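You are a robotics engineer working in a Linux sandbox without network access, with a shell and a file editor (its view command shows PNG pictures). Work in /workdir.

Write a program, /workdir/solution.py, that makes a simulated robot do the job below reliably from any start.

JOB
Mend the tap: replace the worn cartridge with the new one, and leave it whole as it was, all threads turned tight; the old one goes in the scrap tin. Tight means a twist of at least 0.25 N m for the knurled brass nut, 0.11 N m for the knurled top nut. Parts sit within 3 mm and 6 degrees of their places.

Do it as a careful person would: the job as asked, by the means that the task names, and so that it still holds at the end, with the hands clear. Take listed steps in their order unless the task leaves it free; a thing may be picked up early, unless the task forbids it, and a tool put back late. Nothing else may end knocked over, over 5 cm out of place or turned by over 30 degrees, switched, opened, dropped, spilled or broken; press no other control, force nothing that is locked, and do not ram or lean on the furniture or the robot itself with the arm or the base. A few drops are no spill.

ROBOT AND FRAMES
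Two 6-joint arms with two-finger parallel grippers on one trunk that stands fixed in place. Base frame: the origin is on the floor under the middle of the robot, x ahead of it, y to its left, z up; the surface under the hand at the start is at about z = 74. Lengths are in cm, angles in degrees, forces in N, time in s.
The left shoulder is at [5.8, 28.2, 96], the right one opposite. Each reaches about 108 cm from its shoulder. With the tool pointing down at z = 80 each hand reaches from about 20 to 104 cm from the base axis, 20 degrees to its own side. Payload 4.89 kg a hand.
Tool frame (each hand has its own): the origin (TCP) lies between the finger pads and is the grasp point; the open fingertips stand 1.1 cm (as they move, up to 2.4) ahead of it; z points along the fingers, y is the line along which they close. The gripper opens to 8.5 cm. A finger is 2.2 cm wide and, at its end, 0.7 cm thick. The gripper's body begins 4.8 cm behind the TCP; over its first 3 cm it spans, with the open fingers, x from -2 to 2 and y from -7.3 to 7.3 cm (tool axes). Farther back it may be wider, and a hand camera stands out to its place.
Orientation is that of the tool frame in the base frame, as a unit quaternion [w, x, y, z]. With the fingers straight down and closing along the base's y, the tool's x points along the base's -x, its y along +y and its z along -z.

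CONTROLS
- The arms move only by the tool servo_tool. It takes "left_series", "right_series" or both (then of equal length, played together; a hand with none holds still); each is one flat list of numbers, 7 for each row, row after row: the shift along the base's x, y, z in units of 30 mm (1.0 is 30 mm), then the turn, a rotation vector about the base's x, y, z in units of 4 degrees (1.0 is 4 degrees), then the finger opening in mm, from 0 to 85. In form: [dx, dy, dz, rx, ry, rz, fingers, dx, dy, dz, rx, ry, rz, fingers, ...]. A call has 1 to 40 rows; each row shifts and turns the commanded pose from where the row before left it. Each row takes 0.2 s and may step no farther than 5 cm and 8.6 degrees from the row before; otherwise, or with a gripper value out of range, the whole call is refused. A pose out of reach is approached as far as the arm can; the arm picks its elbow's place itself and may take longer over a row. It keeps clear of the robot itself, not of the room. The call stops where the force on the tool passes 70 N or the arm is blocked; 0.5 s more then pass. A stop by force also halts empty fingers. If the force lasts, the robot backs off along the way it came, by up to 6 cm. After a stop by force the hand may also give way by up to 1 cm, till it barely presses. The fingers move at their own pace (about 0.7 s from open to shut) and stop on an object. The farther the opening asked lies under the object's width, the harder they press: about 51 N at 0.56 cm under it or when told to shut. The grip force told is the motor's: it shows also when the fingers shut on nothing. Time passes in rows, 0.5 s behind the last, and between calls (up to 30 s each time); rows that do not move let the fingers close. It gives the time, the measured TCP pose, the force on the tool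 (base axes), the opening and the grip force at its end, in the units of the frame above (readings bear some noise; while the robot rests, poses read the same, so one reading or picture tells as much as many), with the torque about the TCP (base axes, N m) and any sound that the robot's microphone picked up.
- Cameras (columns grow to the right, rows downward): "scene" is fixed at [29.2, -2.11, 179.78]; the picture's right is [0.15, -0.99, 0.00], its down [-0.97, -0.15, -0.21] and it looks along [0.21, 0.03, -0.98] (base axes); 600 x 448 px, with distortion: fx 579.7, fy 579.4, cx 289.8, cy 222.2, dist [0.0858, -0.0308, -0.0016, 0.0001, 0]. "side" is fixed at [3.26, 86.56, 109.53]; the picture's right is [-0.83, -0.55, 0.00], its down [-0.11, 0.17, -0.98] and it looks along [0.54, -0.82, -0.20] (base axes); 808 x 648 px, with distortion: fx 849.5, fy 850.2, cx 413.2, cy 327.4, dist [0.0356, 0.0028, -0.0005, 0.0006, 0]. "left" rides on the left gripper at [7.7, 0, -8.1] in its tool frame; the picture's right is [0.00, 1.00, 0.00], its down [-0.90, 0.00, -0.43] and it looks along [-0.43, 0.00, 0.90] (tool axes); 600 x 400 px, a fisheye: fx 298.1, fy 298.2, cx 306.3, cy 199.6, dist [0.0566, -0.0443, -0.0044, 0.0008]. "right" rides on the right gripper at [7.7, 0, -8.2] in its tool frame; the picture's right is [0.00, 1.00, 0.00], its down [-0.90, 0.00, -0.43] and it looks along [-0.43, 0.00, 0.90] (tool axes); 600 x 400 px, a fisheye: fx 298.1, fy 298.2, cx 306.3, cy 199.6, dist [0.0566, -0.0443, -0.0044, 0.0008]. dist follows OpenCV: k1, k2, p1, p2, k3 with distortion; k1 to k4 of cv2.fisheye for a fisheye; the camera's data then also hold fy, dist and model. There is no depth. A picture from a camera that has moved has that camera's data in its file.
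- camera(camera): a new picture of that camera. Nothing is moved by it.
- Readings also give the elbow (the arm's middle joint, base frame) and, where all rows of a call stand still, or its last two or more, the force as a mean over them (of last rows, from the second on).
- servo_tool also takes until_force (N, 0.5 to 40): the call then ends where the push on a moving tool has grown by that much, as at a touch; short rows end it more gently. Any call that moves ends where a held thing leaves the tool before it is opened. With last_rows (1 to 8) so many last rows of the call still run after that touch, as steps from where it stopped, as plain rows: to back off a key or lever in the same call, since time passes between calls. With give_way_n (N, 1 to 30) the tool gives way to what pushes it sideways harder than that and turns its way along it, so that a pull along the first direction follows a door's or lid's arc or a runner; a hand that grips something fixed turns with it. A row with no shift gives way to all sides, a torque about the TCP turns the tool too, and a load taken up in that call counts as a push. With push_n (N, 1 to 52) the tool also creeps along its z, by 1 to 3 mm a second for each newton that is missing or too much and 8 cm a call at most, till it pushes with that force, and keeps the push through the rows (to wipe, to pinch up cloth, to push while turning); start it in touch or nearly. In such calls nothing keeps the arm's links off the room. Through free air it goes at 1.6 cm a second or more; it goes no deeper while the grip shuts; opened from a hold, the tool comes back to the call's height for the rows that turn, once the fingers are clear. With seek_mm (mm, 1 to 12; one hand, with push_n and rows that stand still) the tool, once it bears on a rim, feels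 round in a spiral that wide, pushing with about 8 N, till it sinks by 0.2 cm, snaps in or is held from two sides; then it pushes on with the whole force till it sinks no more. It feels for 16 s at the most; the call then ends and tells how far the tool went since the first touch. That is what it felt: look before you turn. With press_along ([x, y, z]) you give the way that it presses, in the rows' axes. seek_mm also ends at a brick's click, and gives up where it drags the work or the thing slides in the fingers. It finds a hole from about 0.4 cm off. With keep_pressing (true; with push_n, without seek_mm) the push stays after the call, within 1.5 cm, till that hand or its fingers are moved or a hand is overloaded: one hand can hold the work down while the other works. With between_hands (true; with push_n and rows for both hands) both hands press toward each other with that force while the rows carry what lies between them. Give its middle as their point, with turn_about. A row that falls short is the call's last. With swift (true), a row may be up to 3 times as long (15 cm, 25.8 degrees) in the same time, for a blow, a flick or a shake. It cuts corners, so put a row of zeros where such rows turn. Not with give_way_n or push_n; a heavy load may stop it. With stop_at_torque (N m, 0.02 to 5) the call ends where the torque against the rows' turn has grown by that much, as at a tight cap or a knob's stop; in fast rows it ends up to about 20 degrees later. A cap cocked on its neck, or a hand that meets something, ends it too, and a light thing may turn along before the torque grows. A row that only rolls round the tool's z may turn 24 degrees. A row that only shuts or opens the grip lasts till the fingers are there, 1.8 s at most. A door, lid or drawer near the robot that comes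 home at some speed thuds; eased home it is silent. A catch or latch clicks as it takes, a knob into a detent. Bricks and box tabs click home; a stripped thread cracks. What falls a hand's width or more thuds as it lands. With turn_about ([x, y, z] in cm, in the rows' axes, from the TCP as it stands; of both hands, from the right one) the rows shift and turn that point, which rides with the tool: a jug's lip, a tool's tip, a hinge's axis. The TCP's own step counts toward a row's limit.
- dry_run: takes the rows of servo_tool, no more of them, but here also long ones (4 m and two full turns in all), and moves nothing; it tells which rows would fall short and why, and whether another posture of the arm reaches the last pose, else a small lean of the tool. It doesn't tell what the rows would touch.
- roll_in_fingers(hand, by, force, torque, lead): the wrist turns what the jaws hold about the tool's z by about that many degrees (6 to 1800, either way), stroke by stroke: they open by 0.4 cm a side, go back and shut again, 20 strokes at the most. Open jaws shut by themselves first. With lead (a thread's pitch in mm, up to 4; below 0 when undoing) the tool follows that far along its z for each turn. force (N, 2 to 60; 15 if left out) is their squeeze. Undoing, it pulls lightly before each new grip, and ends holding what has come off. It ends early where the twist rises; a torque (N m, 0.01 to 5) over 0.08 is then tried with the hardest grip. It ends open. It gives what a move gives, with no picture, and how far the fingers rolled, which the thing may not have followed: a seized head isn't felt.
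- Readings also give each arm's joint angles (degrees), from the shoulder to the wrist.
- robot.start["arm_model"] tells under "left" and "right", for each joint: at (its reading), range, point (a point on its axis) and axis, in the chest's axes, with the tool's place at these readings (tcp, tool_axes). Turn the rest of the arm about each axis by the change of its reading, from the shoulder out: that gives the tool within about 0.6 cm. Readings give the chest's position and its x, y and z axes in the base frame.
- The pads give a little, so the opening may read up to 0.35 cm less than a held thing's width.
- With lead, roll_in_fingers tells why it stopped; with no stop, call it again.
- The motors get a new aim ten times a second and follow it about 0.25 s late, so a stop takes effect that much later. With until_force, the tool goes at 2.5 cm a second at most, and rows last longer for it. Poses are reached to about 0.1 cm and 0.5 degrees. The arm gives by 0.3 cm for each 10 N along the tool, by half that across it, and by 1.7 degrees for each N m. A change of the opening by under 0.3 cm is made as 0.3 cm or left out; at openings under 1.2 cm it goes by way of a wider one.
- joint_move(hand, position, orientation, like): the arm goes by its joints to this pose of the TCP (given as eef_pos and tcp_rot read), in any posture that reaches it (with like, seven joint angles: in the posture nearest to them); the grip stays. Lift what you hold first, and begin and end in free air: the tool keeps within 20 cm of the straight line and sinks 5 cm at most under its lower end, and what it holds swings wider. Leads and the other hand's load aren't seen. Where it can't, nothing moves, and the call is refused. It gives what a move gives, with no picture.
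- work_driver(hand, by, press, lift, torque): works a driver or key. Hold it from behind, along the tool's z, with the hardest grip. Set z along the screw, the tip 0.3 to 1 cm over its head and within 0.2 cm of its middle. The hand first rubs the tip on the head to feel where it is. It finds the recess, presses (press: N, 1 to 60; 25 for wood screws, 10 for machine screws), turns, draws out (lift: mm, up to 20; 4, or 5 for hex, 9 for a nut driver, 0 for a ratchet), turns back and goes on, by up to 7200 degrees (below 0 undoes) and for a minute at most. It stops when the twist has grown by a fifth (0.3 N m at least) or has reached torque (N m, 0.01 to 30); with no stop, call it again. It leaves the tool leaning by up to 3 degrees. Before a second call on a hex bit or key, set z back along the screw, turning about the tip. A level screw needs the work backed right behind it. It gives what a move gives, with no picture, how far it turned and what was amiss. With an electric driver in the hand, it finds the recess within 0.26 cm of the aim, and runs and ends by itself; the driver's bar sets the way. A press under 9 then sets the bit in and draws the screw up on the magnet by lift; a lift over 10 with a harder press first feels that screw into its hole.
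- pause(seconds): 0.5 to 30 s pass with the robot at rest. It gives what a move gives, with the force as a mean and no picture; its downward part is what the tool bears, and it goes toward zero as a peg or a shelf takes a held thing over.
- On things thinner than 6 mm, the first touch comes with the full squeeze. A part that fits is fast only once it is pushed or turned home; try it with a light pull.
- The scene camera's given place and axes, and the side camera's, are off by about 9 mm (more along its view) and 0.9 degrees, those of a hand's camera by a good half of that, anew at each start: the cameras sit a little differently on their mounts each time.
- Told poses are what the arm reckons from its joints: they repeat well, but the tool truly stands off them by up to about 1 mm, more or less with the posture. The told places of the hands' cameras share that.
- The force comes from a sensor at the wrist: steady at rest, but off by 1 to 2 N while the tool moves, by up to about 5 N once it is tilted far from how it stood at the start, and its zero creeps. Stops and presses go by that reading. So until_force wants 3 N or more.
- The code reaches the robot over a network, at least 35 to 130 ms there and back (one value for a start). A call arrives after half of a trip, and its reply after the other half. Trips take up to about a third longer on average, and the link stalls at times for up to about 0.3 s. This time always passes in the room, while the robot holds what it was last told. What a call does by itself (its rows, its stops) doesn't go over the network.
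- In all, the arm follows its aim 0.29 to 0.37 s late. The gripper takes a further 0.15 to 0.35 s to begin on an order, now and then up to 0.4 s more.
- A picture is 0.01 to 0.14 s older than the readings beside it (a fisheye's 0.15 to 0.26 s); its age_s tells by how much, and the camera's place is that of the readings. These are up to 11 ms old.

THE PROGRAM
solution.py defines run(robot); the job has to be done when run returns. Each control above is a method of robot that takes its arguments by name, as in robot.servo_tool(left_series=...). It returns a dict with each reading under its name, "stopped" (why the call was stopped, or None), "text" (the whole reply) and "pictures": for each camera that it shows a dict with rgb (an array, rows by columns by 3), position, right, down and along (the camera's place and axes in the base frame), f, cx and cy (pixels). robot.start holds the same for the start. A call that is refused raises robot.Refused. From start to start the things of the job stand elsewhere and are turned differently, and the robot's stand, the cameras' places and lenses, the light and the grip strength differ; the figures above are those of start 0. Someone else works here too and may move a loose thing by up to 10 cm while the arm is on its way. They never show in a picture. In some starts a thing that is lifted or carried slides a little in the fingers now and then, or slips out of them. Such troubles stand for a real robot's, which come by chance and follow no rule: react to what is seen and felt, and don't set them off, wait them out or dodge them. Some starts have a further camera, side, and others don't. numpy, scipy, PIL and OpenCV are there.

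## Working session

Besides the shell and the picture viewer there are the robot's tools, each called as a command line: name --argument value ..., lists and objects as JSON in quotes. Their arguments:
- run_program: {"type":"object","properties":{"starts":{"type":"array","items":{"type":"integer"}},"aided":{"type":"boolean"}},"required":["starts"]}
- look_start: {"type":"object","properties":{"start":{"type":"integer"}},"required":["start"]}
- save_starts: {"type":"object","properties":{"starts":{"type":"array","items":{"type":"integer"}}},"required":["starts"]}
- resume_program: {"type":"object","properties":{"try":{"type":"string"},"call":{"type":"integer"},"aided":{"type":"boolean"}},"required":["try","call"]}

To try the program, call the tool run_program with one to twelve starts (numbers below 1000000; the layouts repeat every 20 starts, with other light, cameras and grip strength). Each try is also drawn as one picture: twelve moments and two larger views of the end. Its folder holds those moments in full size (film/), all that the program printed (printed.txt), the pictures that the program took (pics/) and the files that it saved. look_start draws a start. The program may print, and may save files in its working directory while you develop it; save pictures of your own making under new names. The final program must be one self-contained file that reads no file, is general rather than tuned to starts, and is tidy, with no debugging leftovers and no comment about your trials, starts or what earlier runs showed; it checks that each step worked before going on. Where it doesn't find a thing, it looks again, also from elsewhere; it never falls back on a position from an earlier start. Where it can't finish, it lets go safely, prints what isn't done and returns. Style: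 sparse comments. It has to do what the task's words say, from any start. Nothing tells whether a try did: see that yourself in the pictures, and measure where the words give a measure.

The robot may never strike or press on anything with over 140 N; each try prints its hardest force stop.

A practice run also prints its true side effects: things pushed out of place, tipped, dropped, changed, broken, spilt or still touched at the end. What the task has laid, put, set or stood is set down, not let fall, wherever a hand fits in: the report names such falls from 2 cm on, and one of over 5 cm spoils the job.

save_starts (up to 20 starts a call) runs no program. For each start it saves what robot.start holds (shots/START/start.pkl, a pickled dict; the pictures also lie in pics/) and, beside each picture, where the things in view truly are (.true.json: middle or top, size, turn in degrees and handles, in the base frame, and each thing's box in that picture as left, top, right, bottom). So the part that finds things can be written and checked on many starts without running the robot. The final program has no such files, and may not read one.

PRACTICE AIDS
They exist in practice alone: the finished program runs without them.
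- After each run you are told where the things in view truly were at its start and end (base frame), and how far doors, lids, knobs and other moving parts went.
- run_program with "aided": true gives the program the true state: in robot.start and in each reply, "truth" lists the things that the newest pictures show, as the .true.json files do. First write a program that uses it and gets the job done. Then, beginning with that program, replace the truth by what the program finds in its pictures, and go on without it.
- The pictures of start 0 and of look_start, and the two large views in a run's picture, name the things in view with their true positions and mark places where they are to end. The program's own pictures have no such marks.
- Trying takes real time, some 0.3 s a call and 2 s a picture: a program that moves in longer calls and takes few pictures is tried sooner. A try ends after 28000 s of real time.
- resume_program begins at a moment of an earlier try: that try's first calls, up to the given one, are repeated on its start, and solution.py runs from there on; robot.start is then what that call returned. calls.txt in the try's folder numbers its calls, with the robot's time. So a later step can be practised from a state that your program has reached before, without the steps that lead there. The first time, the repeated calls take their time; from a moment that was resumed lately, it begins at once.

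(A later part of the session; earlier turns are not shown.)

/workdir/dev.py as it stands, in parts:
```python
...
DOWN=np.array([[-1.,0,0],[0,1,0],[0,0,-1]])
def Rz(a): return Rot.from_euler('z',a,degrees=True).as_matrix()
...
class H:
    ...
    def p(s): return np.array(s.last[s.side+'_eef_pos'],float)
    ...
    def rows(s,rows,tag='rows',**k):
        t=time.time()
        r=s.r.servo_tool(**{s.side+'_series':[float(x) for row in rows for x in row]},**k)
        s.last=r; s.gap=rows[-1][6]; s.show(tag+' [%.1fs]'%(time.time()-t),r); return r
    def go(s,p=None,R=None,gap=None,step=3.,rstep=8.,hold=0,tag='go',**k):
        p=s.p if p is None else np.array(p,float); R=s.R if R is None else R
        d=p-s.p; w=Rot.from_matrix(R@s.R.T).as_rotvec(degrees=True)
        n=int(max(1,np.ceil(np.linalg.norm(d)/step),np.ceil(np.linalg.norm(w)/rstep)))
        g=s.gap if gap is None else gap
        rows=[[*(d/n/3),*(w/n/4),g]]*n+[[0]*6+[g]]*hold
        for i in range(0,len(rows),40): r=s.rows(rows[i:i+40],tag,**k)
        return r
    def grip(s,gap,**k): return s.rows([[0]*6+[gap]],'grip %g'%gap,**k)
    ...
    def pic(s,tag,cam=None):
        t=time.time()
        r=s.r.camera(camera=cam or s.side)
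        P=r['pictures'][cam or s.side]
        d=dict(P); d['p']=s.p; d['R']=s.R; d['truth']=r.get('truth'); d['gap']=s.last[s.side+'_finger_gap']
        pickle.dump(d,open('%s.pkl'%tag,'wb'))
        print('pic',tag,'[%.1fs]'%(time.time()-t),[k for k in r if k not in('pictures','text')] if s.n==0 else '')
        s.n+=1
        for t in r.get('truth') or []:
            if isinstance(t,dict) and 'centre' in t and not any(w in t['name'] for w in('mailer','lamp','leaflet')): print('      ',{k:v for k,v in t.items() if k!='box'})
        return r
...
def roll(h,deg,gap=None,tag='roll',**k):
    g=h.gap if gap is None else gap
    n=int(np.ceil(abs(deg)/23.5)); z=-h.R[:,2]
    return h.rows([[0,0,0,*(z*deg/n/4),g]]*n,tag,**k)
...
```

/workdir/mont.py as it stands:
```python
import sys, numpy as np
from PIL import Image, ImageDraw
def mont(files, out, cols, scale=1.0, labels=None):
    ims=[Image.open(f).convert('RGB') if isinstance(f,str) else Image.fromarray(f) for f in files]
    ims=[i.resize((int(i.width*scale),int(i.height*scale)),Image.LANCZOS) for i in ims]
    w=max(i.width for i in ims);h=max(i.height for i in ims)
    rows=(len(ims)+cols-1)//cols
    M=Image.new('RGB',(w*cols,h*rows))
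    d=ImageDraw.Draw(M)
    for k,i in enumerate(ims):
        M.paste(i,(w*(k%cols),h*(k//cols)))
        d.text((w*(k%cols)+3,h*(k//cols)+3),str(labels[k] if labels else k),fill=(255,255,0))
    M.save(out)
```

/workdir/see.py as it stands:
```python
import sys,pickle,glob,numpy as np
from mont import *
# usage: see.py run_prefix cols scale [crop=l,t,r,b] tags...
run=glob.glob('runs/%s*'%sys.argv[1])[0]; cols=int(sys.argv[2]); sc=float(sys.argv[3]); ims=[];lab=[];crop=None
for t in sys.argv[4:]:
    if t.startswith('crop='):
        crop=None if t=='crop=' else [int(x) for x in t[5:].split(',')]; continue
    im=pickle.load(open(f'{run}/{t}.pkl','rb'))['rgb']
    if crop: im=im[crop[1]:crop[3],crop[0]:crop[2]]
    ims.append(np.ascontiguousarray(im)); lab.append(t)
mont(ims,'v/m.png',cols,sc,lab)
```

```bash
cd /workdir; grep -v "^       {" runs/004_start0/printed.txt | cut -c1-200 | grep -v ^pic; python3 see.py 004 3 1.0 c0 c1 c2 c3 c4 c5 c6 c7 c8 c9 c10 c11
```

```text
go [3.3s] t 106.5 p [64.02, -8.02, 94.98] zyx [-0.11  0.   -0.  ] F [-0.6, 0.5, -0.6] T [-0.05, -0.07, -0.02] gap 2.44 18.2 stop None pics []
go [3.4s] t 108.4 p [63.98, -8.0, 77.18] zyx [-0.11 -0.11 -0.  ] F [-0.1, 0.2, 0.0] T [-0.03, -0.01, -0.01] gap 2.44 18.6 stop None pics []
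go [2.8s] t 110.0 p [63.99, -8.03, 76.37] zyx [-0.11  0.   -0.11] F [0.1, 0.2, -0.1] T [-0.03, 0.0, -0.01] gap 2.44 17.8 stop stopped in row 5 (right hand): the force on the tool changed by as much as
     ["stopped in row 5 (right hand): the force on the tool changed by as much as was asked; the commanded pose now lies on the row's line, as far along as the tool got"]
grip 45 [1.8s] t 111.3 p [63.99, -8.03, 76.37] zyx [-0.11  0.   -0.11] F [0.0, 0.4, -0.2] T [-0.06, 0.01, 0.0] gap 4.48 0.0 stop None pics []
go [0.9s] t 112.5 p [63.99, -8.04, 81.98] zyx [-0.11  0.   -0.  ] F [0.0, 0.1, -0.8] T [-0.03, -0.01, -0.02] gap 4.48 0.0 stop None pics []
go [1.3s] t 114.4 p [63.96, -7.98, 94.97] zyx [-0.11  0.   -0.11] F [-0.1, 0.2, -0.5] T [-0.03, -0.01, -0.01] gap 4.48 0.1 stop None pics []
go [1.4s] t 116.1 p [58.03, 3.04, 95.04] zyx [-0.11 -0.11 -0.11] F [0.2, 0.0, -0.2] T [0.0, 0.01, 0.0] gap 5.96 0.2 stop None pics []
go [1.1s] t 117.5 p [58.04, 3.06, 87.51] zyx [-0.11  0.   -0.11] F [0.0, 0.3, 0.1] T [-0.04, -0.01, 0.0] gap 5.96 0.0 stop None pics []
grip 35 [3.1s] t 119.8 p [58.03, 3.0, 87.54] zyx [0.34 0.   0.34] F [0.2, -0.3, 0.2] T [-0.09, 0.01, 0.0] gap 4.0 29.7 stop None pics []
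rows [3.0s] t 121.4 p [58.02, 2.99, 87.76] zyx [0.34 0.   0.34] F [0.0, 0.2, -0.9] T [-0.03, -0.04, -0.01] gap 4.0 29.0 stop None pics []
rows [2.8s] t 122.9 p [58.01, 2.97, 88.15] zyx [0.34 0.   0.34] F [0.2, 0.1, -1.1] T [-0.01, 0.03, -0.01] gap 4.0 30.0 stop None pics []
rows [2.3s] t 124.4 p [58.03, 2.99, 88.39] zyx [0.34 0.   0.34] F [0.2, 0.3, -1.2] T [-0.04, 0.01, -0.02] gap 4.0 29.2 stop None pics []
rows [2.4s] t 125.9 p [58.0, 3.0, 88.72] zyx [0.34 0.   0.34] F [0.1, 0.2, -1.3] T [-0.01, 0.01, -0.03] gap 4.0 29.4 stop None pics []
go [2.4s] t 127.8 p [58.02, 3.02, 94.0] zyx [-0.23  0.34 -0.23] F [-0.1, -0.1, -1.5] T [-0.01, -0.04, -0.02] gap 4.0 29.8 stop None pics []
go [2.7s] t 130.2 p [50.99, 22.03, 94.03] zyx [-0.23  0.34 -0.23] F [0.1, -0.2, -1.5] T [0.03, 0.01, 0.01] gap 4.0 29.6 stop None pics []
go [2.0s] t 132.1 p [50.98, 21.91, 77.47] zyx [-0.23  0.34 -0.23] F [0.0, 0.1, -0.6] T [-0.03, 0.0, -0.01] gap 4.0 29.1 stop None pics []
go [2.0s] t 133.9 p [50.99, 21.96, 76.51] zyx [-0.23  0.34 -0.23] F [0.3, 0.0, -1.2] T [-0.01, 0.01, -0.01] gap 4.0 29.7 stop stopped in row 6 (right hand): the force on the tool changed by as much as
     ["stopped in row 6 (right hand): the force on the tool changed by as much as was asked; the commanded pose now lies on the row's line, as far along as the tool got"]
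grip 60 [1.3s] t 135.5 p [51.0, 21.96, 76.53] zyx [-0.23  0.34 -0.23] F [0.2, 0.0, -0.2] T [-0.01, 0.02, 0.0] gap 6.0 0.0 stop None pics []
go [0.9s] t 136.9 p [50.96, 21.98, 84.07] zyx [-0.23  0.34 -0.23] F [-0.3, 0.2, -0.4] T [-0.04, -0.04, -0.01] gap 6.0 0.0 stop None pics []
go [1.0s] t 138.5 p [51.0, 21.99, 93.93] zyx [-0.23  0.34 -0.23] F [0.1, 0.1, -0.7] T [-0.04, 0.01, -0.02] gap 6.0 0.0 stop None pics []
go [1.4s] t 140.7 p [58.02, 3.01, 94.05] zyx [-0.11 -0.11  0.23] F [0.0, 0.4, 0.1] T [-0.06, 0.01, 0.01] gap 7.48 0.0 stop None pics []
go [1.0s] t 142.3 p [57.98, 3.0, 84.42] zyx [-0.11 -0.11 -0.  ] F [0.2, -0.1, 0.2] T [0.01, 0.03, 0.0] gap 7.48 0.1 stop None pics []
grip 50 [2.7s] t 144.3 p [58.01, 2.96, 84.43] zyx [ 0.23 -0.23 -0.57] F [0.5, -3.3, 0.7] T [-0.18, -0.02, -0.06] gap 5.36 24.4 stop None pics []
rows [2.9s] t 145.8 p [58.01, 2.96, 84.44] zyx [ 0.11 -0.23 -0.46] F [1.8, -2.7, -5.9] T [0.05, -0.04, -0.02] gap 5.36 23.8 stop None pics []
rows [3.4s] t 147.3 p [58.02, 3.04, 85.07] zyx [ 0.23 -0.23 -0.57] F [0.7, -0.7, -0.5] T [-0.03, -0.01, -0.02] gap 5.36 24.6 stop None pics []
     ['heard: pop']
rows [4.1s] t 148.8 p [58.0, 3.04, 85.33] zyx [ 0.23 -0.23 -0.46] F [-0.1, 0.2, -0.8] T [-0.04, -0.03, -0.04] gap 5.36 24.1 stop None pics []
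rows [3.2s] t 150.3 p [57.99, 3.06, 85.65] zyx [ 0.23 -0.23 -0.46] F [0.0, 0.2, -0.7] T [-0.02, -0.01, -0.03] gap 5.36 24.5 stop None pics []
```

View /workdir/v/m.png

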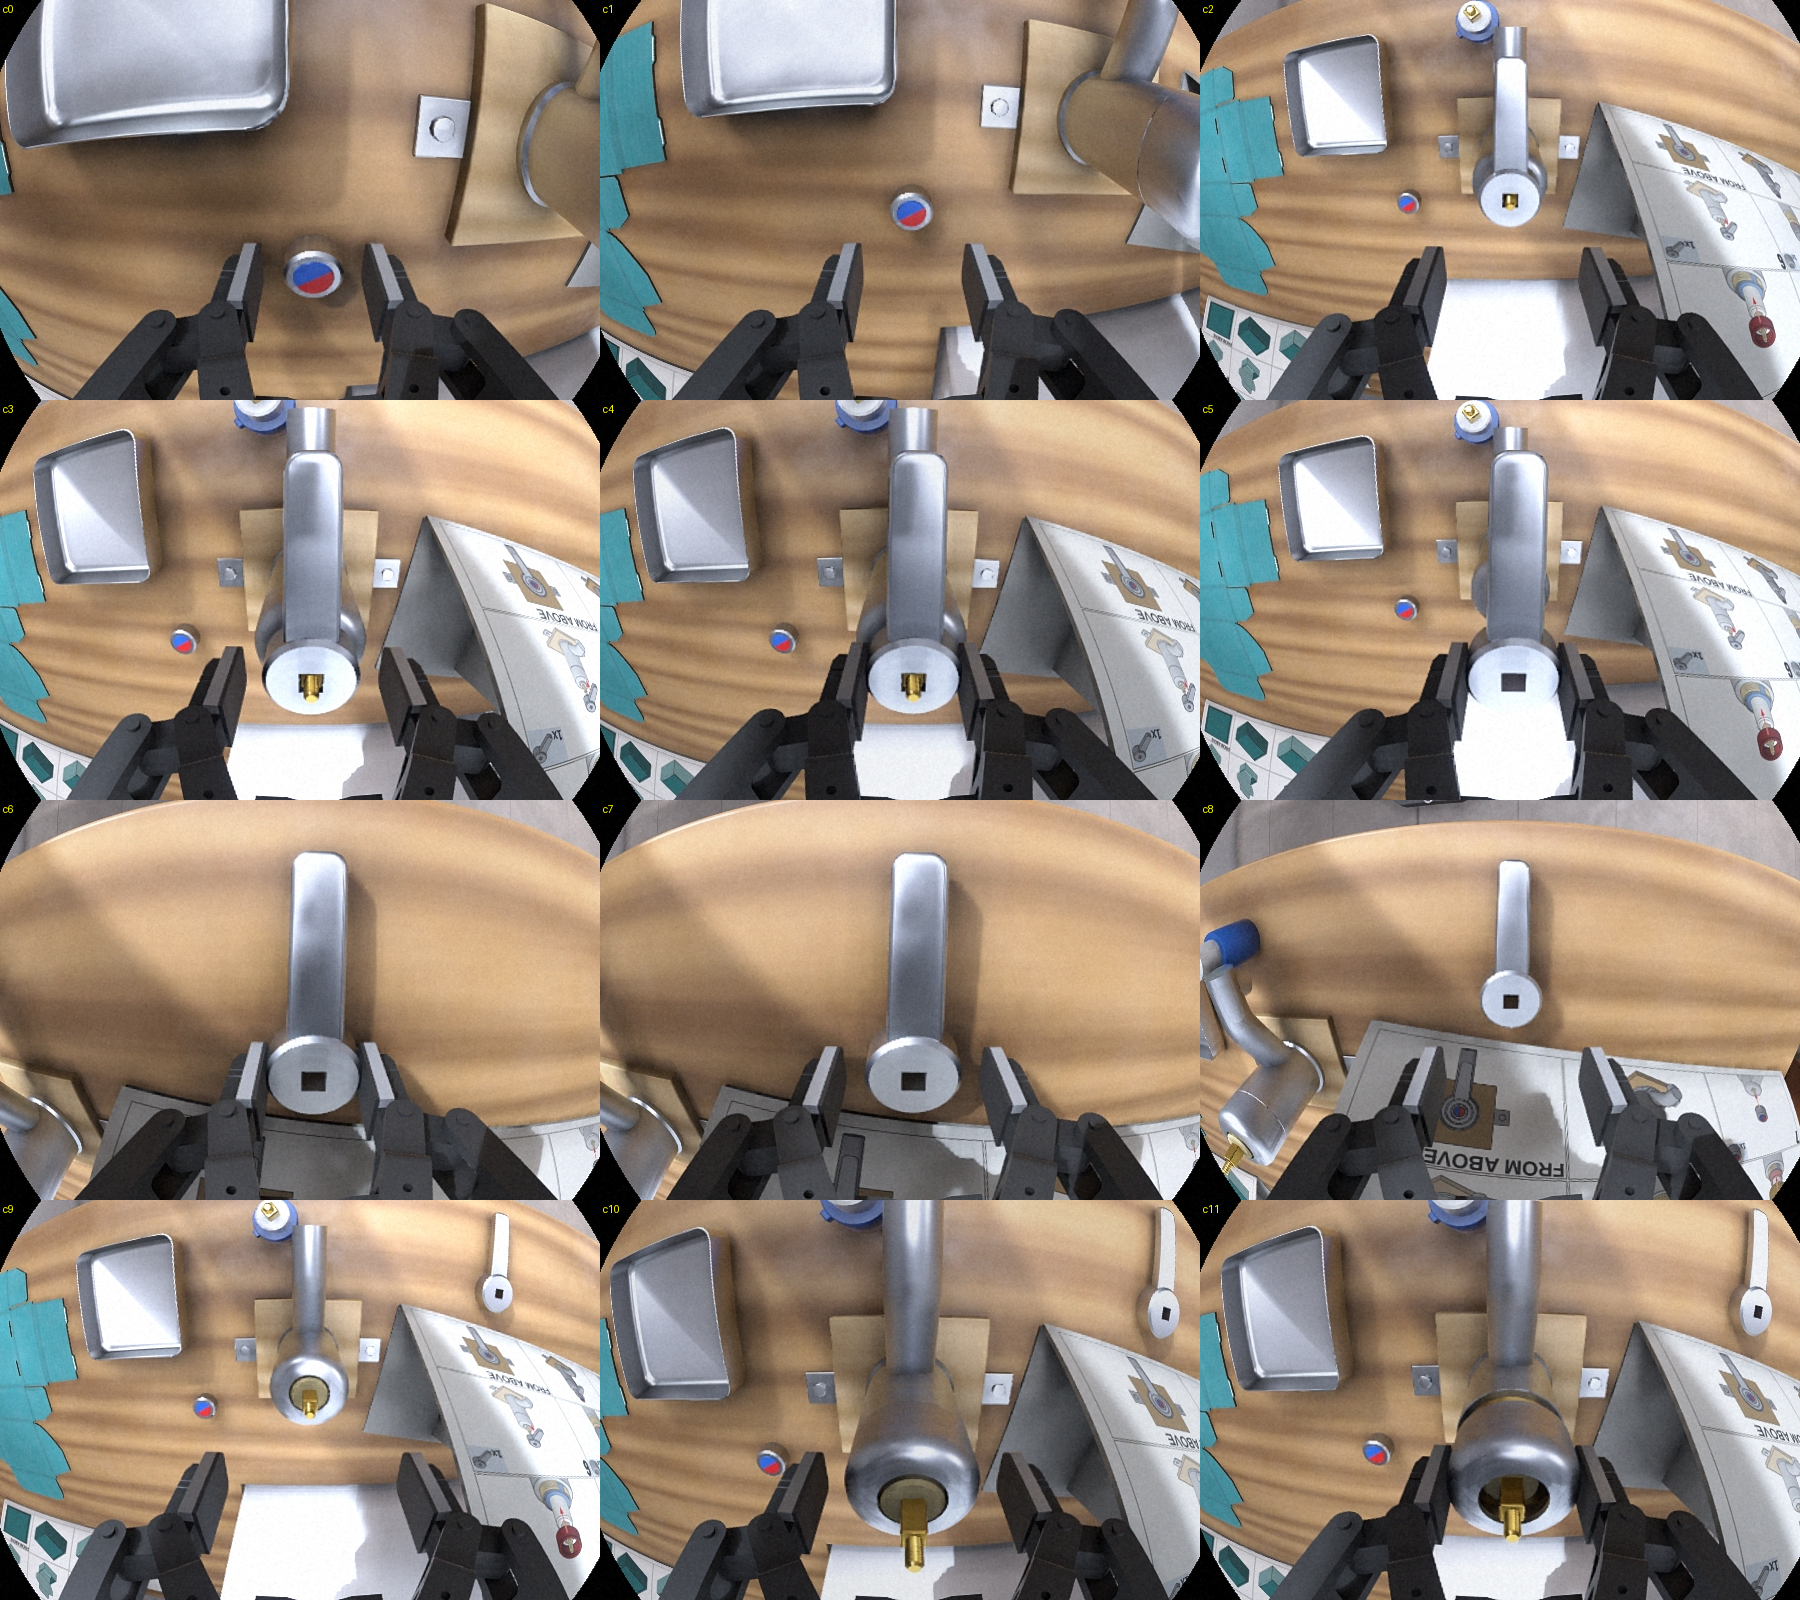

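```bash
cd /workdir && sed -i "s/^        for t in r.get('truth') or \[\]:/        for t in r.get('truth') or []:\n            if isinstance(t,dict) and 'centre' in t:\n                key=str({k:v for k,v in t.items() if k!='box'})\n                if key in s.log: continue\n                s.log.append(key)/" dev.py
cat dev.py > solution.py; cat >> solution.py <<'E'
def run(robot):
    h=H(robot,'right',gap=50)
    h.go([58,3,93],DOWN,step=1); h.pic('d0')
    h.go([65,-18,93]); h.go([65,-18,77.7]); h.go([65,-18,75],until_force=4,step=.3)
    h.grip(75); h.pic('d1'); h.go([65,-18,84]); h.pic('d2'); h.go([65,-18,93])
    h.go([58,3,93],DOWN,gap=60); h.pic('d3')
    z=84.4
    h.go([58,3,z],DOWN); h.pic('d4'); h.pic('s4','side')
    for i in range(12):
        h.go([58,3,z],DOWN)
        h.grip(41)
        roll(h,120)
        h.go(h.p+[0,0,0.25],hold=3)
        F=h.last['right_ft_force'][2]
        h.pic('e%d'%i)
        if F>-3: break
        h.rows([[0,0,-0.2/3,0,0,0,41]])
        h.grip(56)
        roll(h,-120)
        z+=0.05
    h.go([58,3,93],step=1)
    h.pic('d10'); h.pic('s10','side')
    h.go([58,3,93],DOWN)
    h.pic('d11')
    h.go([65,-27,93]); h.go([65,-27,77.7]); h.go([65,-27,75],until_force=4,step=.3)
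    h.grip(70); h.pic('d12'); h.go([65,-27,84]); h.pic('d13'); h.go([65,-27,93])
    h.go([58,3,93],DOWN,gap=60); h.pic('d14')
    h.go([58,3,86],DOWN); h.pic('d15'); h.pic('s15','side')
    h.go([58,3,86],Rz(90)@DOWN); h.pic('d16')
    h.go([58,3,86],DOWN)
E
```

```text
(no output)
```

resume_program --try "004_start0" --call 75 --aided true

```text
start 0: the program ran to its end; ended at 202 s after 41 calls; force stops 0; side effects: none; picture: runs/005_start0/film.png
truly, at the start (base frame, cm): new cartridge middle [46.3, 0.2, 78.6], turned 37.0 degrees; chrome handle middle [54.8, 3.0, 86.0], turned -90.0 degrees; chrome dome middle [58.0, 3.0, 83.3], turned -90.0 degrees; knurled top nut middle [58.0, 3.0, 87.7], turned -90.0 degrees; scrap tin top [52.0, -14.5, 74.4], turned -90.0 degrees; wall lamp plug middle [74.8, 36.2, 112.2], turned -90.0 degrees; leaflet middle [63.9, 31.2, 88.3], turned -100.0 degrees; wall lamp cord middle [74.5, 29.5, 134.3]; teal mailer left inner wall middle [55.6, -28.2, 74.1], turned to 0.0 degrees (shut 90.0, open 0.0); teal mailer left wall top middle [55.6, -31.4, 74.1], turned to 0.0 degrees (shut 90.0, open 0.0); teal mailer left outer wall middle [55.6, -34.7, 74.1], turned to -0.0 degrees (shut 90.0, open 0.0); teal mailer left front ear middle [47.1, -35.5, 74.1], turned to -0.0 degrees (shut 90.0, open 0.0); scrap tin middle [52.0, -14.5, 75.4], turned -90.0 degrees; teal mailer left back ear middle [64.1, -35.5, 74.1], turned to 0.0 degrees (shut 90.0, open 0.0); teal mailer middle [55.6, -47.0, 74.1], turned -90.0 degrees; teal mailer front wall middle [47.0, -47.0, 74.1], turned to 0.0 degrees (shut 90.0, open 0.0)
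truly, at the end (base frame, cm): new cartridge middle [46.3, 0.2, 78.6], turned 37.0 degrees; chrome handle middle [47.7, 22.0, 74.9], turned -90.0 degrees; knurled brass nut middle [58.0, 3.0, 83.1], turned 31.0 degrees; chrome dome middle [65.1, -18.0, 75.5], turned -90.0 degrees; knurled top nut middle [64.0, -8.0, 74.8], turned -150.0 degrees; worn cartridge middle [57.9, 3.0, 83.1], turned -90.0 degrees; scrap tin top [52.0, -14.5, 74.4], turned -90.0 degrees; wall lamp plug middle [74.8, 36.2, 112.2], turned -90.0 degrees; scrap tin middle [52.0, -14.5, 75.4], turned -90.0 degrees; leaflet middle [63.9, 31.2, 88.3], turned -100.0 degrees; wall lamp cord middle [74.5, 29.5, 134.3]; teal mailer left inner wall middle [55.6, -28.2, 74.1], turned to 0.0 degrees (shut 90.0, open 0.0); teal mailer left wall top middle [55.6, -31.4, 74.1], turned to 0.0 degrees (shut 90.0, open 0.0); teal mailer left outer wall middle [55.6, -34.7, 74.1], turned to -0.0 degrees (shut 90.0, open 0.0); teal mailer left back ear middle [64.1, -35.5, 74.1], turned to 0.0 degrees (shut 90.0, open 0.0); teal mailer left front ear middle [47.1, -35.5, 74.1], turned to -0.0 degrees (shut 90.0, open 0.0)
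truly, parts that move: teal mailer left inner wall turns from 90 (shut) to 0 (open) degrees: 0 at the start, 0 to 0 on the way, 0 at the end; teal mailer left wall top turns from 90 (shut) to 0 (open) degrees: 0 at the start, 0 to 0 on the way, 0 at the end; teal mailer left outer wall turns from 90 (shut) to 0 (open) degrees: -0 at the start, -0 to -0 on the way, -0 at the end; teal mailer left front ear turns from 90 (shut) to 0 (open) degrees: -0 at the start, -0 to -0 on the way, -0 at the end; teal mailer left back ear turns from 90 (shut) to 0 (open) degrees: 0 at the start, 0 to 0 on the way, 0 at the end; teal mailer front wall turns from 90 (shut) to 0 (open) degrees: 0 at the start, 0 to 0 on the way, 0 at the end; teal mailer left lid wing turns from 90 (shut) to 0 (open) degrees: 0 at the start, 0 to 0 on the way, 0 at the end; teal mailer back wall turns from 90 (shut) to 0 (open) degrees: -0 at the start, -0 to -0 on the way, -0 at the end
.0, 84.1]}
go [2.9s] t 175.2 p [57.96, 3.03, 88.98] zyx [1.2e+02 2.6e-01 2.0e-02] F [-0.1, 0.2, -0.1] T [-0.04, -0.01, -0.01] gap 4.12 0.1 stop stopped in row 5 (right hand): the held thing left the tool; the commanded pose is now the measured one pics []
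     ['stopped in row 5 (right hand): the held thing left the tool; the commanded pose is now the measured one']
pic d10 [1.2s] 
       {'name': 'knurled brass nut', 'centre': [58.0, 3.0, 83.1], 'size': [4.7, 4.7, 2.1], 'yaw': 31.0, 'tilt': 0, 'foot_top_z': [82.0, 84.1]}
pic s10 [1.1s] 
go [2.9s] t 179.2 p [57.97, 3.02, 93.05] zyx [ 0.11 -0.11  0.  ] F [0.1, 0.1, -0.4] T [-0.01, 0.02, -0.02] gap 4.12 0.1 stop None pics []
pic d11 [0.9s] 
go [2.3s] t 182.2 p [64.98, -27.04, 93.03] zyx [0.11 0.   0.11] F [-0.3, 0.5, 0.1] T [-0.1, -0.02, 0.01] gap 4.12 0.1 stop None pics []
go [1.6s] t 184.1 p [65.02, -26.94, 77.74] zyx [ 0.11  0.   -0.  ] F [0.2, 0.1, 0.5] T [0.01, 0.02, 0.01] gap 4.12 0.0 stop None pics []
go [2.1s] t 186.3 p [65.01, -26.96, 76.21] zyx [ 0.11  0.   -0.  ] F [-0.1, 0.2, 1.3] T [0.0, 0.04, -0.01] gap 4.12 0.1 stop stopped in row 8 (right hand): the force on the tool changed by as much as was asked; the commanded pose now lies on the row's line, as far along as the tool got pics []
     ["stopped in row 8 (right hand): the force on the tool changed by as much as was asked; the commanded pose now lies on the row's line, as far along as the tool got"]
grip 70 [1.5s] t 187.8 p [65.01, -26.96, 76.21] zyx [ 0.11  0.   -0.  ] F [0.3, 0.1, 0.3] T [0.0, 0.04, -0.01] gap 7.04 0.1 stop None pics []
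pic d12 [0.9s] 
go [1.2s] t 189.3 p [65.03, -27.03, 84.01] zyx [ 0.11 -0.11  0.  ] F [0.2, -0.1, -0.3] T [0.01, 0.03, 0.0] gap 7.04 0.0 stop None pics []
pic d13 [0.9s] 
go [1.1s] t 190.7 p [64.98, -26.98, 93.01] zyx [ 0.11 -0.11  0.  ] F [0.1, 0.2, -0.5] T [-0.02, -0.02, -0.01] gap 7.04 0.1 stop None pics []
go [2.5s] t 193.6 p [58.1, 3.04, 92.91] zyx [ 0.11 -0.11 -0.23] F [-0.2, -0.1, 0.1] T [0.01, -0.01, -0.02] gap 6.04 0.0 stop None pics []
pic d14 [0.9s] 
go [1.1s] t 195.1 p [57.98, 3.05, 86.12] zyx [-0.46  0.23  0.34] F [0.1, 0.2, 0.2] T [-0.03, 0.03, 0.02] gap 6.04 0.0 stop None pics []
pic d15 [0.9s] 
pic s15 [1.0s] 
go [3.2s] t 198.5 p [57.98, 2.96, 86.01] zyx [90.16  0.    0.16] F [0.0, 0.1, -0.2] T [-0.03, 0.01, 0.01] gap 6.04 0.1 stop None pics []
pic d16 [1.3s] 
go [2.5s] t 201.8 p [58.01, 2.99, 86.01] zyx [ 0.11 -0.   -0.23] F [0.5, 0.0, -0.3] T [0.02, 0.07, 0.0] gap 6.04 0.1 stop None pics []
```

```bash
cd /workdir; cat runs/005_start0/printed.txt | cut -c1-200 | grep -v ^pic | head -32; python3 see.py 005 3 1.0 d1 d2 d3 d4 e0 d10
```

```text
go [3.6s] t 152.9 p [57.99, 2.96, 93.07] zyx [-0.23 -0.11 -0.23] F [0.3, 0.2, -0.7] T [-0.03, 0.03, -0.01] gap 5.36 23.9 stop None pics []
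       {'name': 'new cartridge', 'centre': [46.3, 0.2, 78.6], 'size': [3.5, 3.8, 9.3], 'yaw': 37.0, 'tilt': 0, 'foot_top_z': [74.0, 83.3]}
       {'name': 'chrome handle', 'centre': [47.7, 22.0, 74.9], 'size': [4.0, 10.5, 1.8], 'yaw': -90.0, 'tilt': 0, 'foot_top_z': [74.0, 75.8]}
       {'name': 'knurled brass nut', 'centre': [58.0, 3.0, 83.0], 'size': [4.7, 4.7, 2.1], 'yaw': -90.0, 'tilt': 0, 'foot_top_z': [82.0, 84.1]}
       {'name': 'chrome dome', 'centre': [58.0, 3.0, 92.1], 'size': [5.4, 5.4, 3.0], 'yaw': -90.0, 'tilt': 0, 'foot_top_z': [90.5, 93.6]}
       {'name': 'knurled top nut', 'centre': [64.0, -8.0, 74.8], 'size': [2.5, 2.5, 1.5], 'yaw': -150.0, 'tilt': 0, 'foot_top_z': [74.0, 75.5]}
       {'name': 'worn cartridge', 'centre': [57.9, 3.0, 83.1], 'size': [3.5, 3.8, 9.3], 'yaw': -90.0, 'tilt': 0, 'foot_top_z': [78.5, 87.8]}
       {'name': 'scrap tin', 'centre': [52.0, -14.5, 75.4], 'size': [11.5, 11.5, 2.8], 'yaw': -90.0, 'tilt': 0, 'foot_top_z': [74.0, 76.8]}
go [4.1s] t 155.3 p [65.01, -17.99, 92.99] zyx [-0.23 -0.11 -0.23] F [-0.1, 0.2, -0.5] T [-0.02, -0.01, -0.02] gap 5.36 24.5 stop None pics []
go [3.5s] t 157.2 p [64.99, -18.01, 77.69] zyx [-0.23 -0.11 -0.23] F [-0.3, 0.2, 0.1] T [-0.01, -0.03, 0.01] gap 5.36 24.5 stop None pics []
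go [3.4s] t 159.0 p [65.02, -18.01, 76.55] zyx [-0.23 -0.11 -0.23] F [-0.1, 0.5, 0.9] T [-0.05, 0.0, 0.02] gap 5.36 24.4 stop stopped in row 6 (right hand): the force on the tool changed by as much as
     ["stopped in row 6 (right hand): the force on the tool changed by as much as was asked; the commanded pose now lies on the row's line, as far along as the tool got"]
grip 75 [1.6s] t 160.3 p [65.02, -18.02, 76.54] zyx [-0.23 -0.11 -0.23] F [0.1, 0.4, 0.1] T [-0.06, 0.03, 0.02] gap 7.48 0.0 stop None pics []
       {'name': 'chrome dome', 'centre': [65.1, -18.0, 75.5], 'size': [5.4, 5.4, 3.0], 'yaw': -90.0, 'tilt': 0, 'foot_top_z': [74.0, 77.1]}
go [1.1s] t 161.8 p [64.97, -17.96, 84.02] zyx [-0.23 -0.23 -0.23] F [0.1, -0.2, -0.6] T [0.02, 0.02, -0.03] gap 7.48 0.1 stop None pics []
go [1.0s] t 163.2 p [65.03, -17.99, 93.05] zyx [-0.23 -0.23 -0.23] F [-0.1, 0.1, -0.7] T [-0.02, -0.01, -0.01] gap 7.48 0.0 stop None pics []
go [1.7s] t 165.5 p [58.0, 3.0, 92.93] zyx [-0.23  0.34 -0.11] F [0.3, 0.5, -0.1] T [-0.04, 0.03, -0.01] gap 6.0 0.1 stop None pics []
go [1.1s] t 166.9 p [57.99, 2.96, 84.34] zyx [ 0.23  0.   -0.  ] F [-0.2, -0.1, 0.2] T [0.03, -0.02, 0.02] gap 6.0 0.1 stop None pics []
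go [0.8s] t 168.1 p [57.98, 2.96, 84.49] zyx [ 0.23  0.   -0.  ] F [-0.1, 0.0, 0.1] T [0.02, 0.0, 0.01] gap 6.0 0.0 stop None pics []
grip 41 [4.2s] t 170.2 p [57.97, 2.95, 84.5] zyx [ 0.23  0.   -0.  ] F [-1.0, -0.3, 0.2] T [0.18, -0.11, 0.03] gap 4.72 49.1 stop None pics []
roll [5.0s] t 172.1 p [58.0, 2.94, 84.54] zyx [ 1.2051e+02  6.0000e-02 -1.0000e-01] F [-1.9, -3.8, 4.8] T [-0.15, 0.22, -0.07] gap 4.72 49.4 stop None pics []
go [3.2s] t 173.6 p [58.01, 2.95, 84.55] zyx [ 1.2051e+02  6.0000e-02 -1.0000e-01] F [-0.5, -3.1, -2.5] T [0.08, -0.14, -0.04] gap 4.72 49.5 stop None pics []
       {'name': 'knurled brass nut', 'centre': [58.0, 3.0, 83.1], 'size': [4.7, 4.7, 2.1], 'yaw': 30.0, 'tilt': 0, 'foot_top_z': [82.0, 84.1]}
go [2.9s] t 175.2 p [57.96, 3.03, 88.98] zyx [1.2e+02 2.6e-01 2.0e-02] F [-0.1, 0.2, -0.1] T [-0.04, -0.01, -0.01] gap 4.12 0.1 stop stopped in row 5 (right hand): the held thing left the tool; the co
     ['stopped in row 5 (right hand): the held thing left the tool; the commanded pose is now the measured one']
       {'name': 'knurled brass nut', 'centre': [58.0, 3.0, 83.1], 'size': [4.7, 4.7, 2.1], 'yaw': 31.0, 'tilt': 0, 'foot_top_z': [82.0, 84.1]}
go [2.9s] t 179.2 p [57.97, 3.02, 93.05] zyx [ 0.11 -0.11  0.  ] F [0.1, 0.1, -0.4] T [-0.01, 0.02, -0.02] gap 4.12 0.1 stop None pics []
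go [2.3s] t 182.2 p [64.98, -27.04, 93.03] zyx [0.11 0.   0.11] F [-0.3, 0.5, 0.1] T [-0.1, -0.02, 0.01] gap 4.12 0.1 stop None pics []
go [1.6s] t 184.1 p [65.02, -26.94, 77.74] zyx [ 0.11  0.   -0.  ] F [0.2, 0.1, 0.5] T [0.01, 0.02, 0.01] gap 4.12 0.0 stop None pics []
go [2.1s] t 186.3 p [65.01, -26.96, 76.21] zyx [ 0.11  0.   -0.  ] F [-0.1, 0.2, 1.3] T [0.0, 0.04, -0.01] gap 4.12 0.1 stop stopped in row 8 (right hand): the force on the tool changed by as much as 
     ["stopped in row 8 (right hand): the force on the tool changed by as much as was asked; the commanded pose now lies on the row's line, as far along as the tool got"]
grip 70 [1.5s] t 187.8 p [65.01, -26.96, 76.21] zyx [ 0.11  0.   -0.  ] F [0.3, 0.1, 0.3] T [0.0, 0.04, -0.01] gap 7.04 0.1 stop None pics []
```

View /workdir/v/m.png

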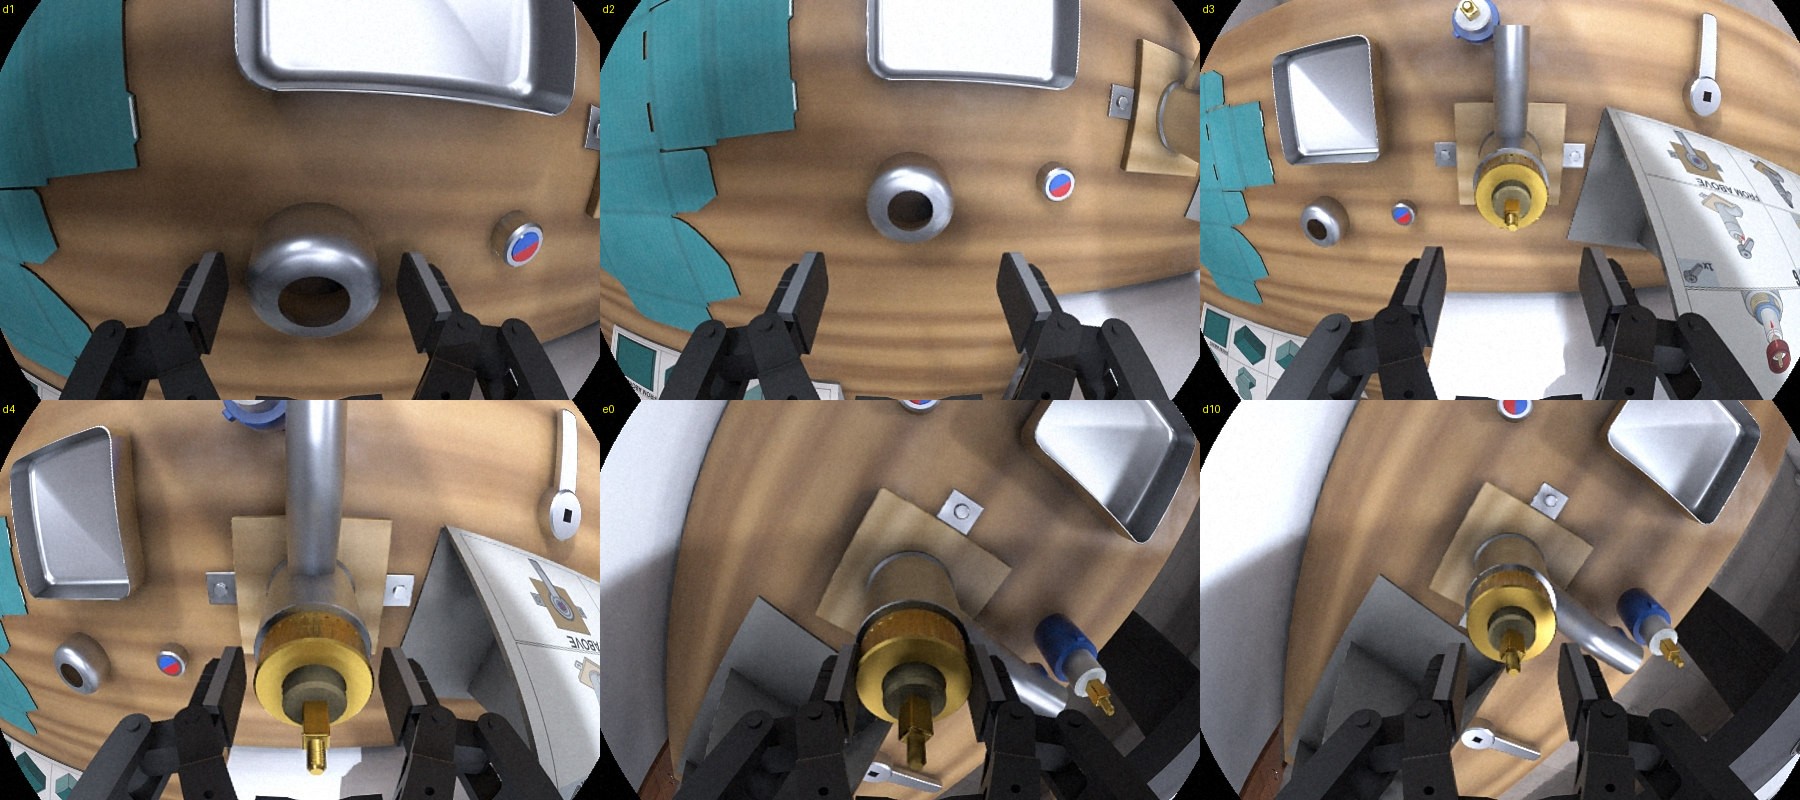

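```bash
cd /workdir && cat dev.py > solution.py; cat >> solution.py <<'E'
def run(robot):
    h=H(robot,'right',gap=60)
    z=84.5
    for i in range(14):
        h.go([58,3,z],DOWN)
        h.grip(42)
        roll(h,120)
        z0=h.p[2]
        h.rows([[0,0,0.4/3,0,0,0,42],[0]*6+[42]])
        h.pic('e%d'%i)
        if h.p[2]-z0>0.25: break
        h.rows([[0,0,-0.35/3,0,0,0,42],[0]*6+[56]])
        roll(h,-120)
        z+=0.05
    h.go([58,3,93],step=1)
    h.pic('d10'); h.pic('s10','side')
    h.go([58,3,93],DOWN)
    h.pic('d11')
    h.go([65,-27,93]); h.go([65,-27,77.7]); h.go([65,-27,75],until_force=4,step=.3)
    h.grip(70); h.pic('d12'); h.go([65,-27,84]); h.pic('d13'); h.go([65,-27,93])
    h.go([58,3,93],DOWN,gap=60); h.pic('d14')
    h.go([58,3,86],DOWN); h.pic('d15'); h.pic('s15','side')
    h.go([58,3,86],Rz(90)@DOWN); h.pic('d16')
    h.go([58,3,86],DOWN)
E
```

```text
(no output)
```

resume_program --try "005_start0" --call 116 --aided true

```text
start 0: the program ran to its end; ended at 302 s after 75 calls; force stops 0; side effects: none; picture: runs/006_start0/film.png
truly, at the start (base frame, cm): new cartridge middle [46.3, 0.2, 78.6], turned 37.0 degrees; chrome handle middle [54.8, 3.0, 86.0], turned -90.0 degrees; chrome dome middle [58.0, 3.0, 83.3], turned -90.0 degrees; knurled top nut middle [58.0, 3.0, 87.7], turned -90.0 degrees; scrap tin top [52.0, -14.5, 74.4], turned -90.0 degrees; wall lamp plug middle [74.8, 36.2, 112.2], turned -90.0 degrees; leaflet middle [63.9, 31.2, 88.3], turned -100.0 degrees; wall lamp cord middle [74.5, 29.5, 134.3]; teal mailer left inner wall middle [55.6, -28.2, 74.1], turned to 0.0 degrees (shut 90.0, open 0.0); teal mailer left wall top middle [55.6, -31.4, 74.1], turned to 0.0 degrees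 (shut 90.0, open 0.0); teal mailer left outer wall middle [55.6, -34.7, 74.1], turned to -0.0 degrees (shut 90.0, open 0.0); teal mailer left front ear middle [47.1, -35.5, 74.1], turned to -0.0 degrees (shut 90.0, open 0.0); scrap tin middle [52.0, -14.5, 75.4], turned -90.0 degrees; teal mailer left back ear middle [64.1, -35.5, 74.1], turned to 0.0 degrees (shut 90.0, open 0.0); teal mailer middle [55.6, -47.0, 74.1], turned -90.0 degrees; teal mailer front wall middle [47.0, -47.0, 74.1], turned to 0.0 degrees (shut 90.0, open 0.0)
truly, at the end (base frame, cm): new cartridge middle [46.3, 0.2, 78.6], turned 37.0 degrees; red pressure ring middle [58.0, 3.0, 83.3], turned -90.0 degrees; chrome handle middle [47.7, 22.0, 74.9], turned -90.0 degrees; knurled brass nut middle [65.0, -27.0, 75.0], turned 151.0 degrees; chrome dome middle [65.1, -18.0, 75.5], turned -90.0 degrees; knurled top nut middle [64.0, -8.0, 74.8], turned -150.0 degrees; worn cartridge middle [57.9, 3.0, 83.1], turned -90.0 degrees; scrap tin top [52.0, -14.5, 74.4], turned -90.0 degrees; wall lamp plug middle [74.8, 36.2, 112.2], turned -90.0 degrees; scrap tin middle [52.0, -14.5, 75.4], turned -90.0 degrees; leaflet middle [63.9, 31.2, 88.3], turned -100.0 degrees; wall lamp cord middle [74.5, 29.5, 134.3]; teal mailer left inner wall middle [55.6, -28.2, 74.1], turned to 0.0 degrees (shut 90.0, open 0.0); teal mailer left wall top middle [55.6, -31.4, 74.1], turned to 0.0 degrees (shut 90.0, open 0.0); teal mailer left outer wall middle [55.6, -34.7, 74.1], turned to -0.0 degrees (shut 90.0, open 0.0); teal mailer left back ear middle [64.1, -35.5, 74.1], turned to 0.0 degrees (shut 90.0, open 0.0)
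truly, parts that move: teal mailer left inner wall turns from 90 (shut) to 0 (open) degrees: 0 at the start, 0 to 0 on the way, 0 at the end; teal mailer left wall top turns from 90 (shut) to 0 (open) degrees: 0 at the start, 0 to 0 on the way, 0 at the end; teal mailer left outer wall turns from 90 (shut) to 0 (open) degrees: -0 at the start, -0 to -0 on the way, -0 at the end; teal mailer left front ear turns from 90 (shut) to 0 (open) degrees: -0 at the start, -0 to -0 on the way, -0 at the end; teal mailer left back ear turns from 90 (shut) to 0 (open) degrees: 0 at the start, 0 to 0 on the way, 0 at the end; teal mailer front wall turns from 90 (shut) to 0 (open) degrees: 0 at the start, 0 to 0 on the way, 0 at the end; teal mailer left lid wing turns from 90 (shut) to 0 (open) degrees: 0 at the start, 0 to 0 on the way, 0 at the end; teal mailer back wall turns from 90 (shut) to 0 (open) degrees: -0 at the start, -0 to -0 on the way, -0 at the end
8.0, 3.0, 83.3], 'size': [3.3, 3.3, 1.0], 'yaw': -90.0, 'tilt': 0, 'foot_top_z': [82.8, 83.8]}
       {'name': 'knurled brass nut', 'centre': [58.0, 3.0, 91.7], 'size': [4.7, 4.7, 2.1], 'yaw': -89.0, 'tilt': 1, 'foot_top_z': [90.6, 92.8]}
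pic s10 [1.4s] 
go [5.8s] t 279.4 p [58.01, 3.03, 92.91] zyx [ 0.23  0.46 -0.12] F [0.0, -0.3, -1.2] T [0.04, 0.01, 0.0] gap 4.76 39.7 stop None pics []
pic d11 [1.2s] 
       {'name': 'knurled brass nut', 'centre': [58.0, 3.1, 91.6], 'size': [4.7, 4.7, 2.1], 'yaw': 151.0, 'tilt': 0, 'foot_top_z': [90.5, 92.6]}
go [4.4s] t 282.4 p [65.05, -26.99, 93.07] zyx [ 0.12  0.46 -0.12] F [0.5, 0.2, -0.8] T [-0.03, 0.09, -0.01] gap 4.76 39.4 stop None pics []
go [3.0s] t 284.3 p [65.01, -26.97, 77.73] zyx [ 0.11  0.34 -0.11] F [0.1, 0.1, -0.3] T [-0.01, 0.02, 0.01] gap 4.76 39.4 stop None pics []
go [3.1s] t 286.4 p [65.03, -27.0, 76.44] zyx [ 0.11  0.34 -0.11] F [0.0, 0.2, -0.5] T [-0.03, -0.01, 0.01] gap 4.76 39.1 stop stopped in row 7 (right hand): the force on the tool changed by as much as was asked; the commanded pose now lies on the row's line, as far along as the tool got pics []
     ["stopped in row 7 (right hand): the force on the tool changed by as much as was asked; the commanded pose now lies on the row's line, as far along as the tool got"]
grip 70 [1.5s] t 287.7 p [65.03, -27.0, 76.45] zyx [ 0.11  0.34 -0.11] F [0.0, 0.1, 0.4] T [-0.03, -0.01, 0.01] gap 7.0 0.0 stop None pics []
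pic d12 [0.9s] 
       {'name': 'knurled brass nut', 'centre': [65.0, -27.0, 75.0], 'size': [4.7, 4.7, 2.1], 'yaw': 151.0, 'tilt': 0, 'foot_top_z': [74.0, 76.1]}
go [1.0s] t 289.1 p [64.91, -27.01, 84.02] zyx [ 0.11  0.34 -0.11] F [0.2, 0.2, -0.1] T [-0.02, 0.04, -0.01] gap 7.0 0.0 stop None pics []
pic d13 [0.9s] 
go [1.0s] t 290.6 p [64.99, -27.01, 92.97] zyx [ 0.11  0.34 -0.11] F [0.3, 0.0, -0.5] T [0.01, 0.04, -0.01] gap 7.0 0.0 stop None pics []
go [2.4s] t 293.6 p [57.93, 3.07, 92.97] zyx [ 0.11 -0.23 -0.34] F [0.1, 0.3, 0.2] T [-0.01, 0.04, 0.01] gap 6.0 0.1 stop None pics []
pic d14 [0.9s] 
go [1.0s] t 295.1 p [58.05, 2.94, 86.04] zyx [-0.34 -0.12  0.23] F [0.3, 0.4, 0.5] T [-0.06, 0.05, 0.01] gap 6.0 0.1 stop None pics []
pic d15 [1.0s] 
pic s15 [1.0s] 
go [2.9s] t 298.4 p [58.09, 3.03, 86.05] zyx [90.16  0.    0.16] F [0.2, 0.2, 0.1] T [0.0, 0.03, 0.01] gap 6.0 0.0 stop None pics []
pic d16 [1.0s] 
go [2.4s] t 301.7 p [57.94, 3.11, 86.05] zyx [-0.    0.23  0.11] F [0.5, 0.2, 0.2] T [-0.03, 0.05, 0.01] gap 6.0 0.1 stop None pics []
```

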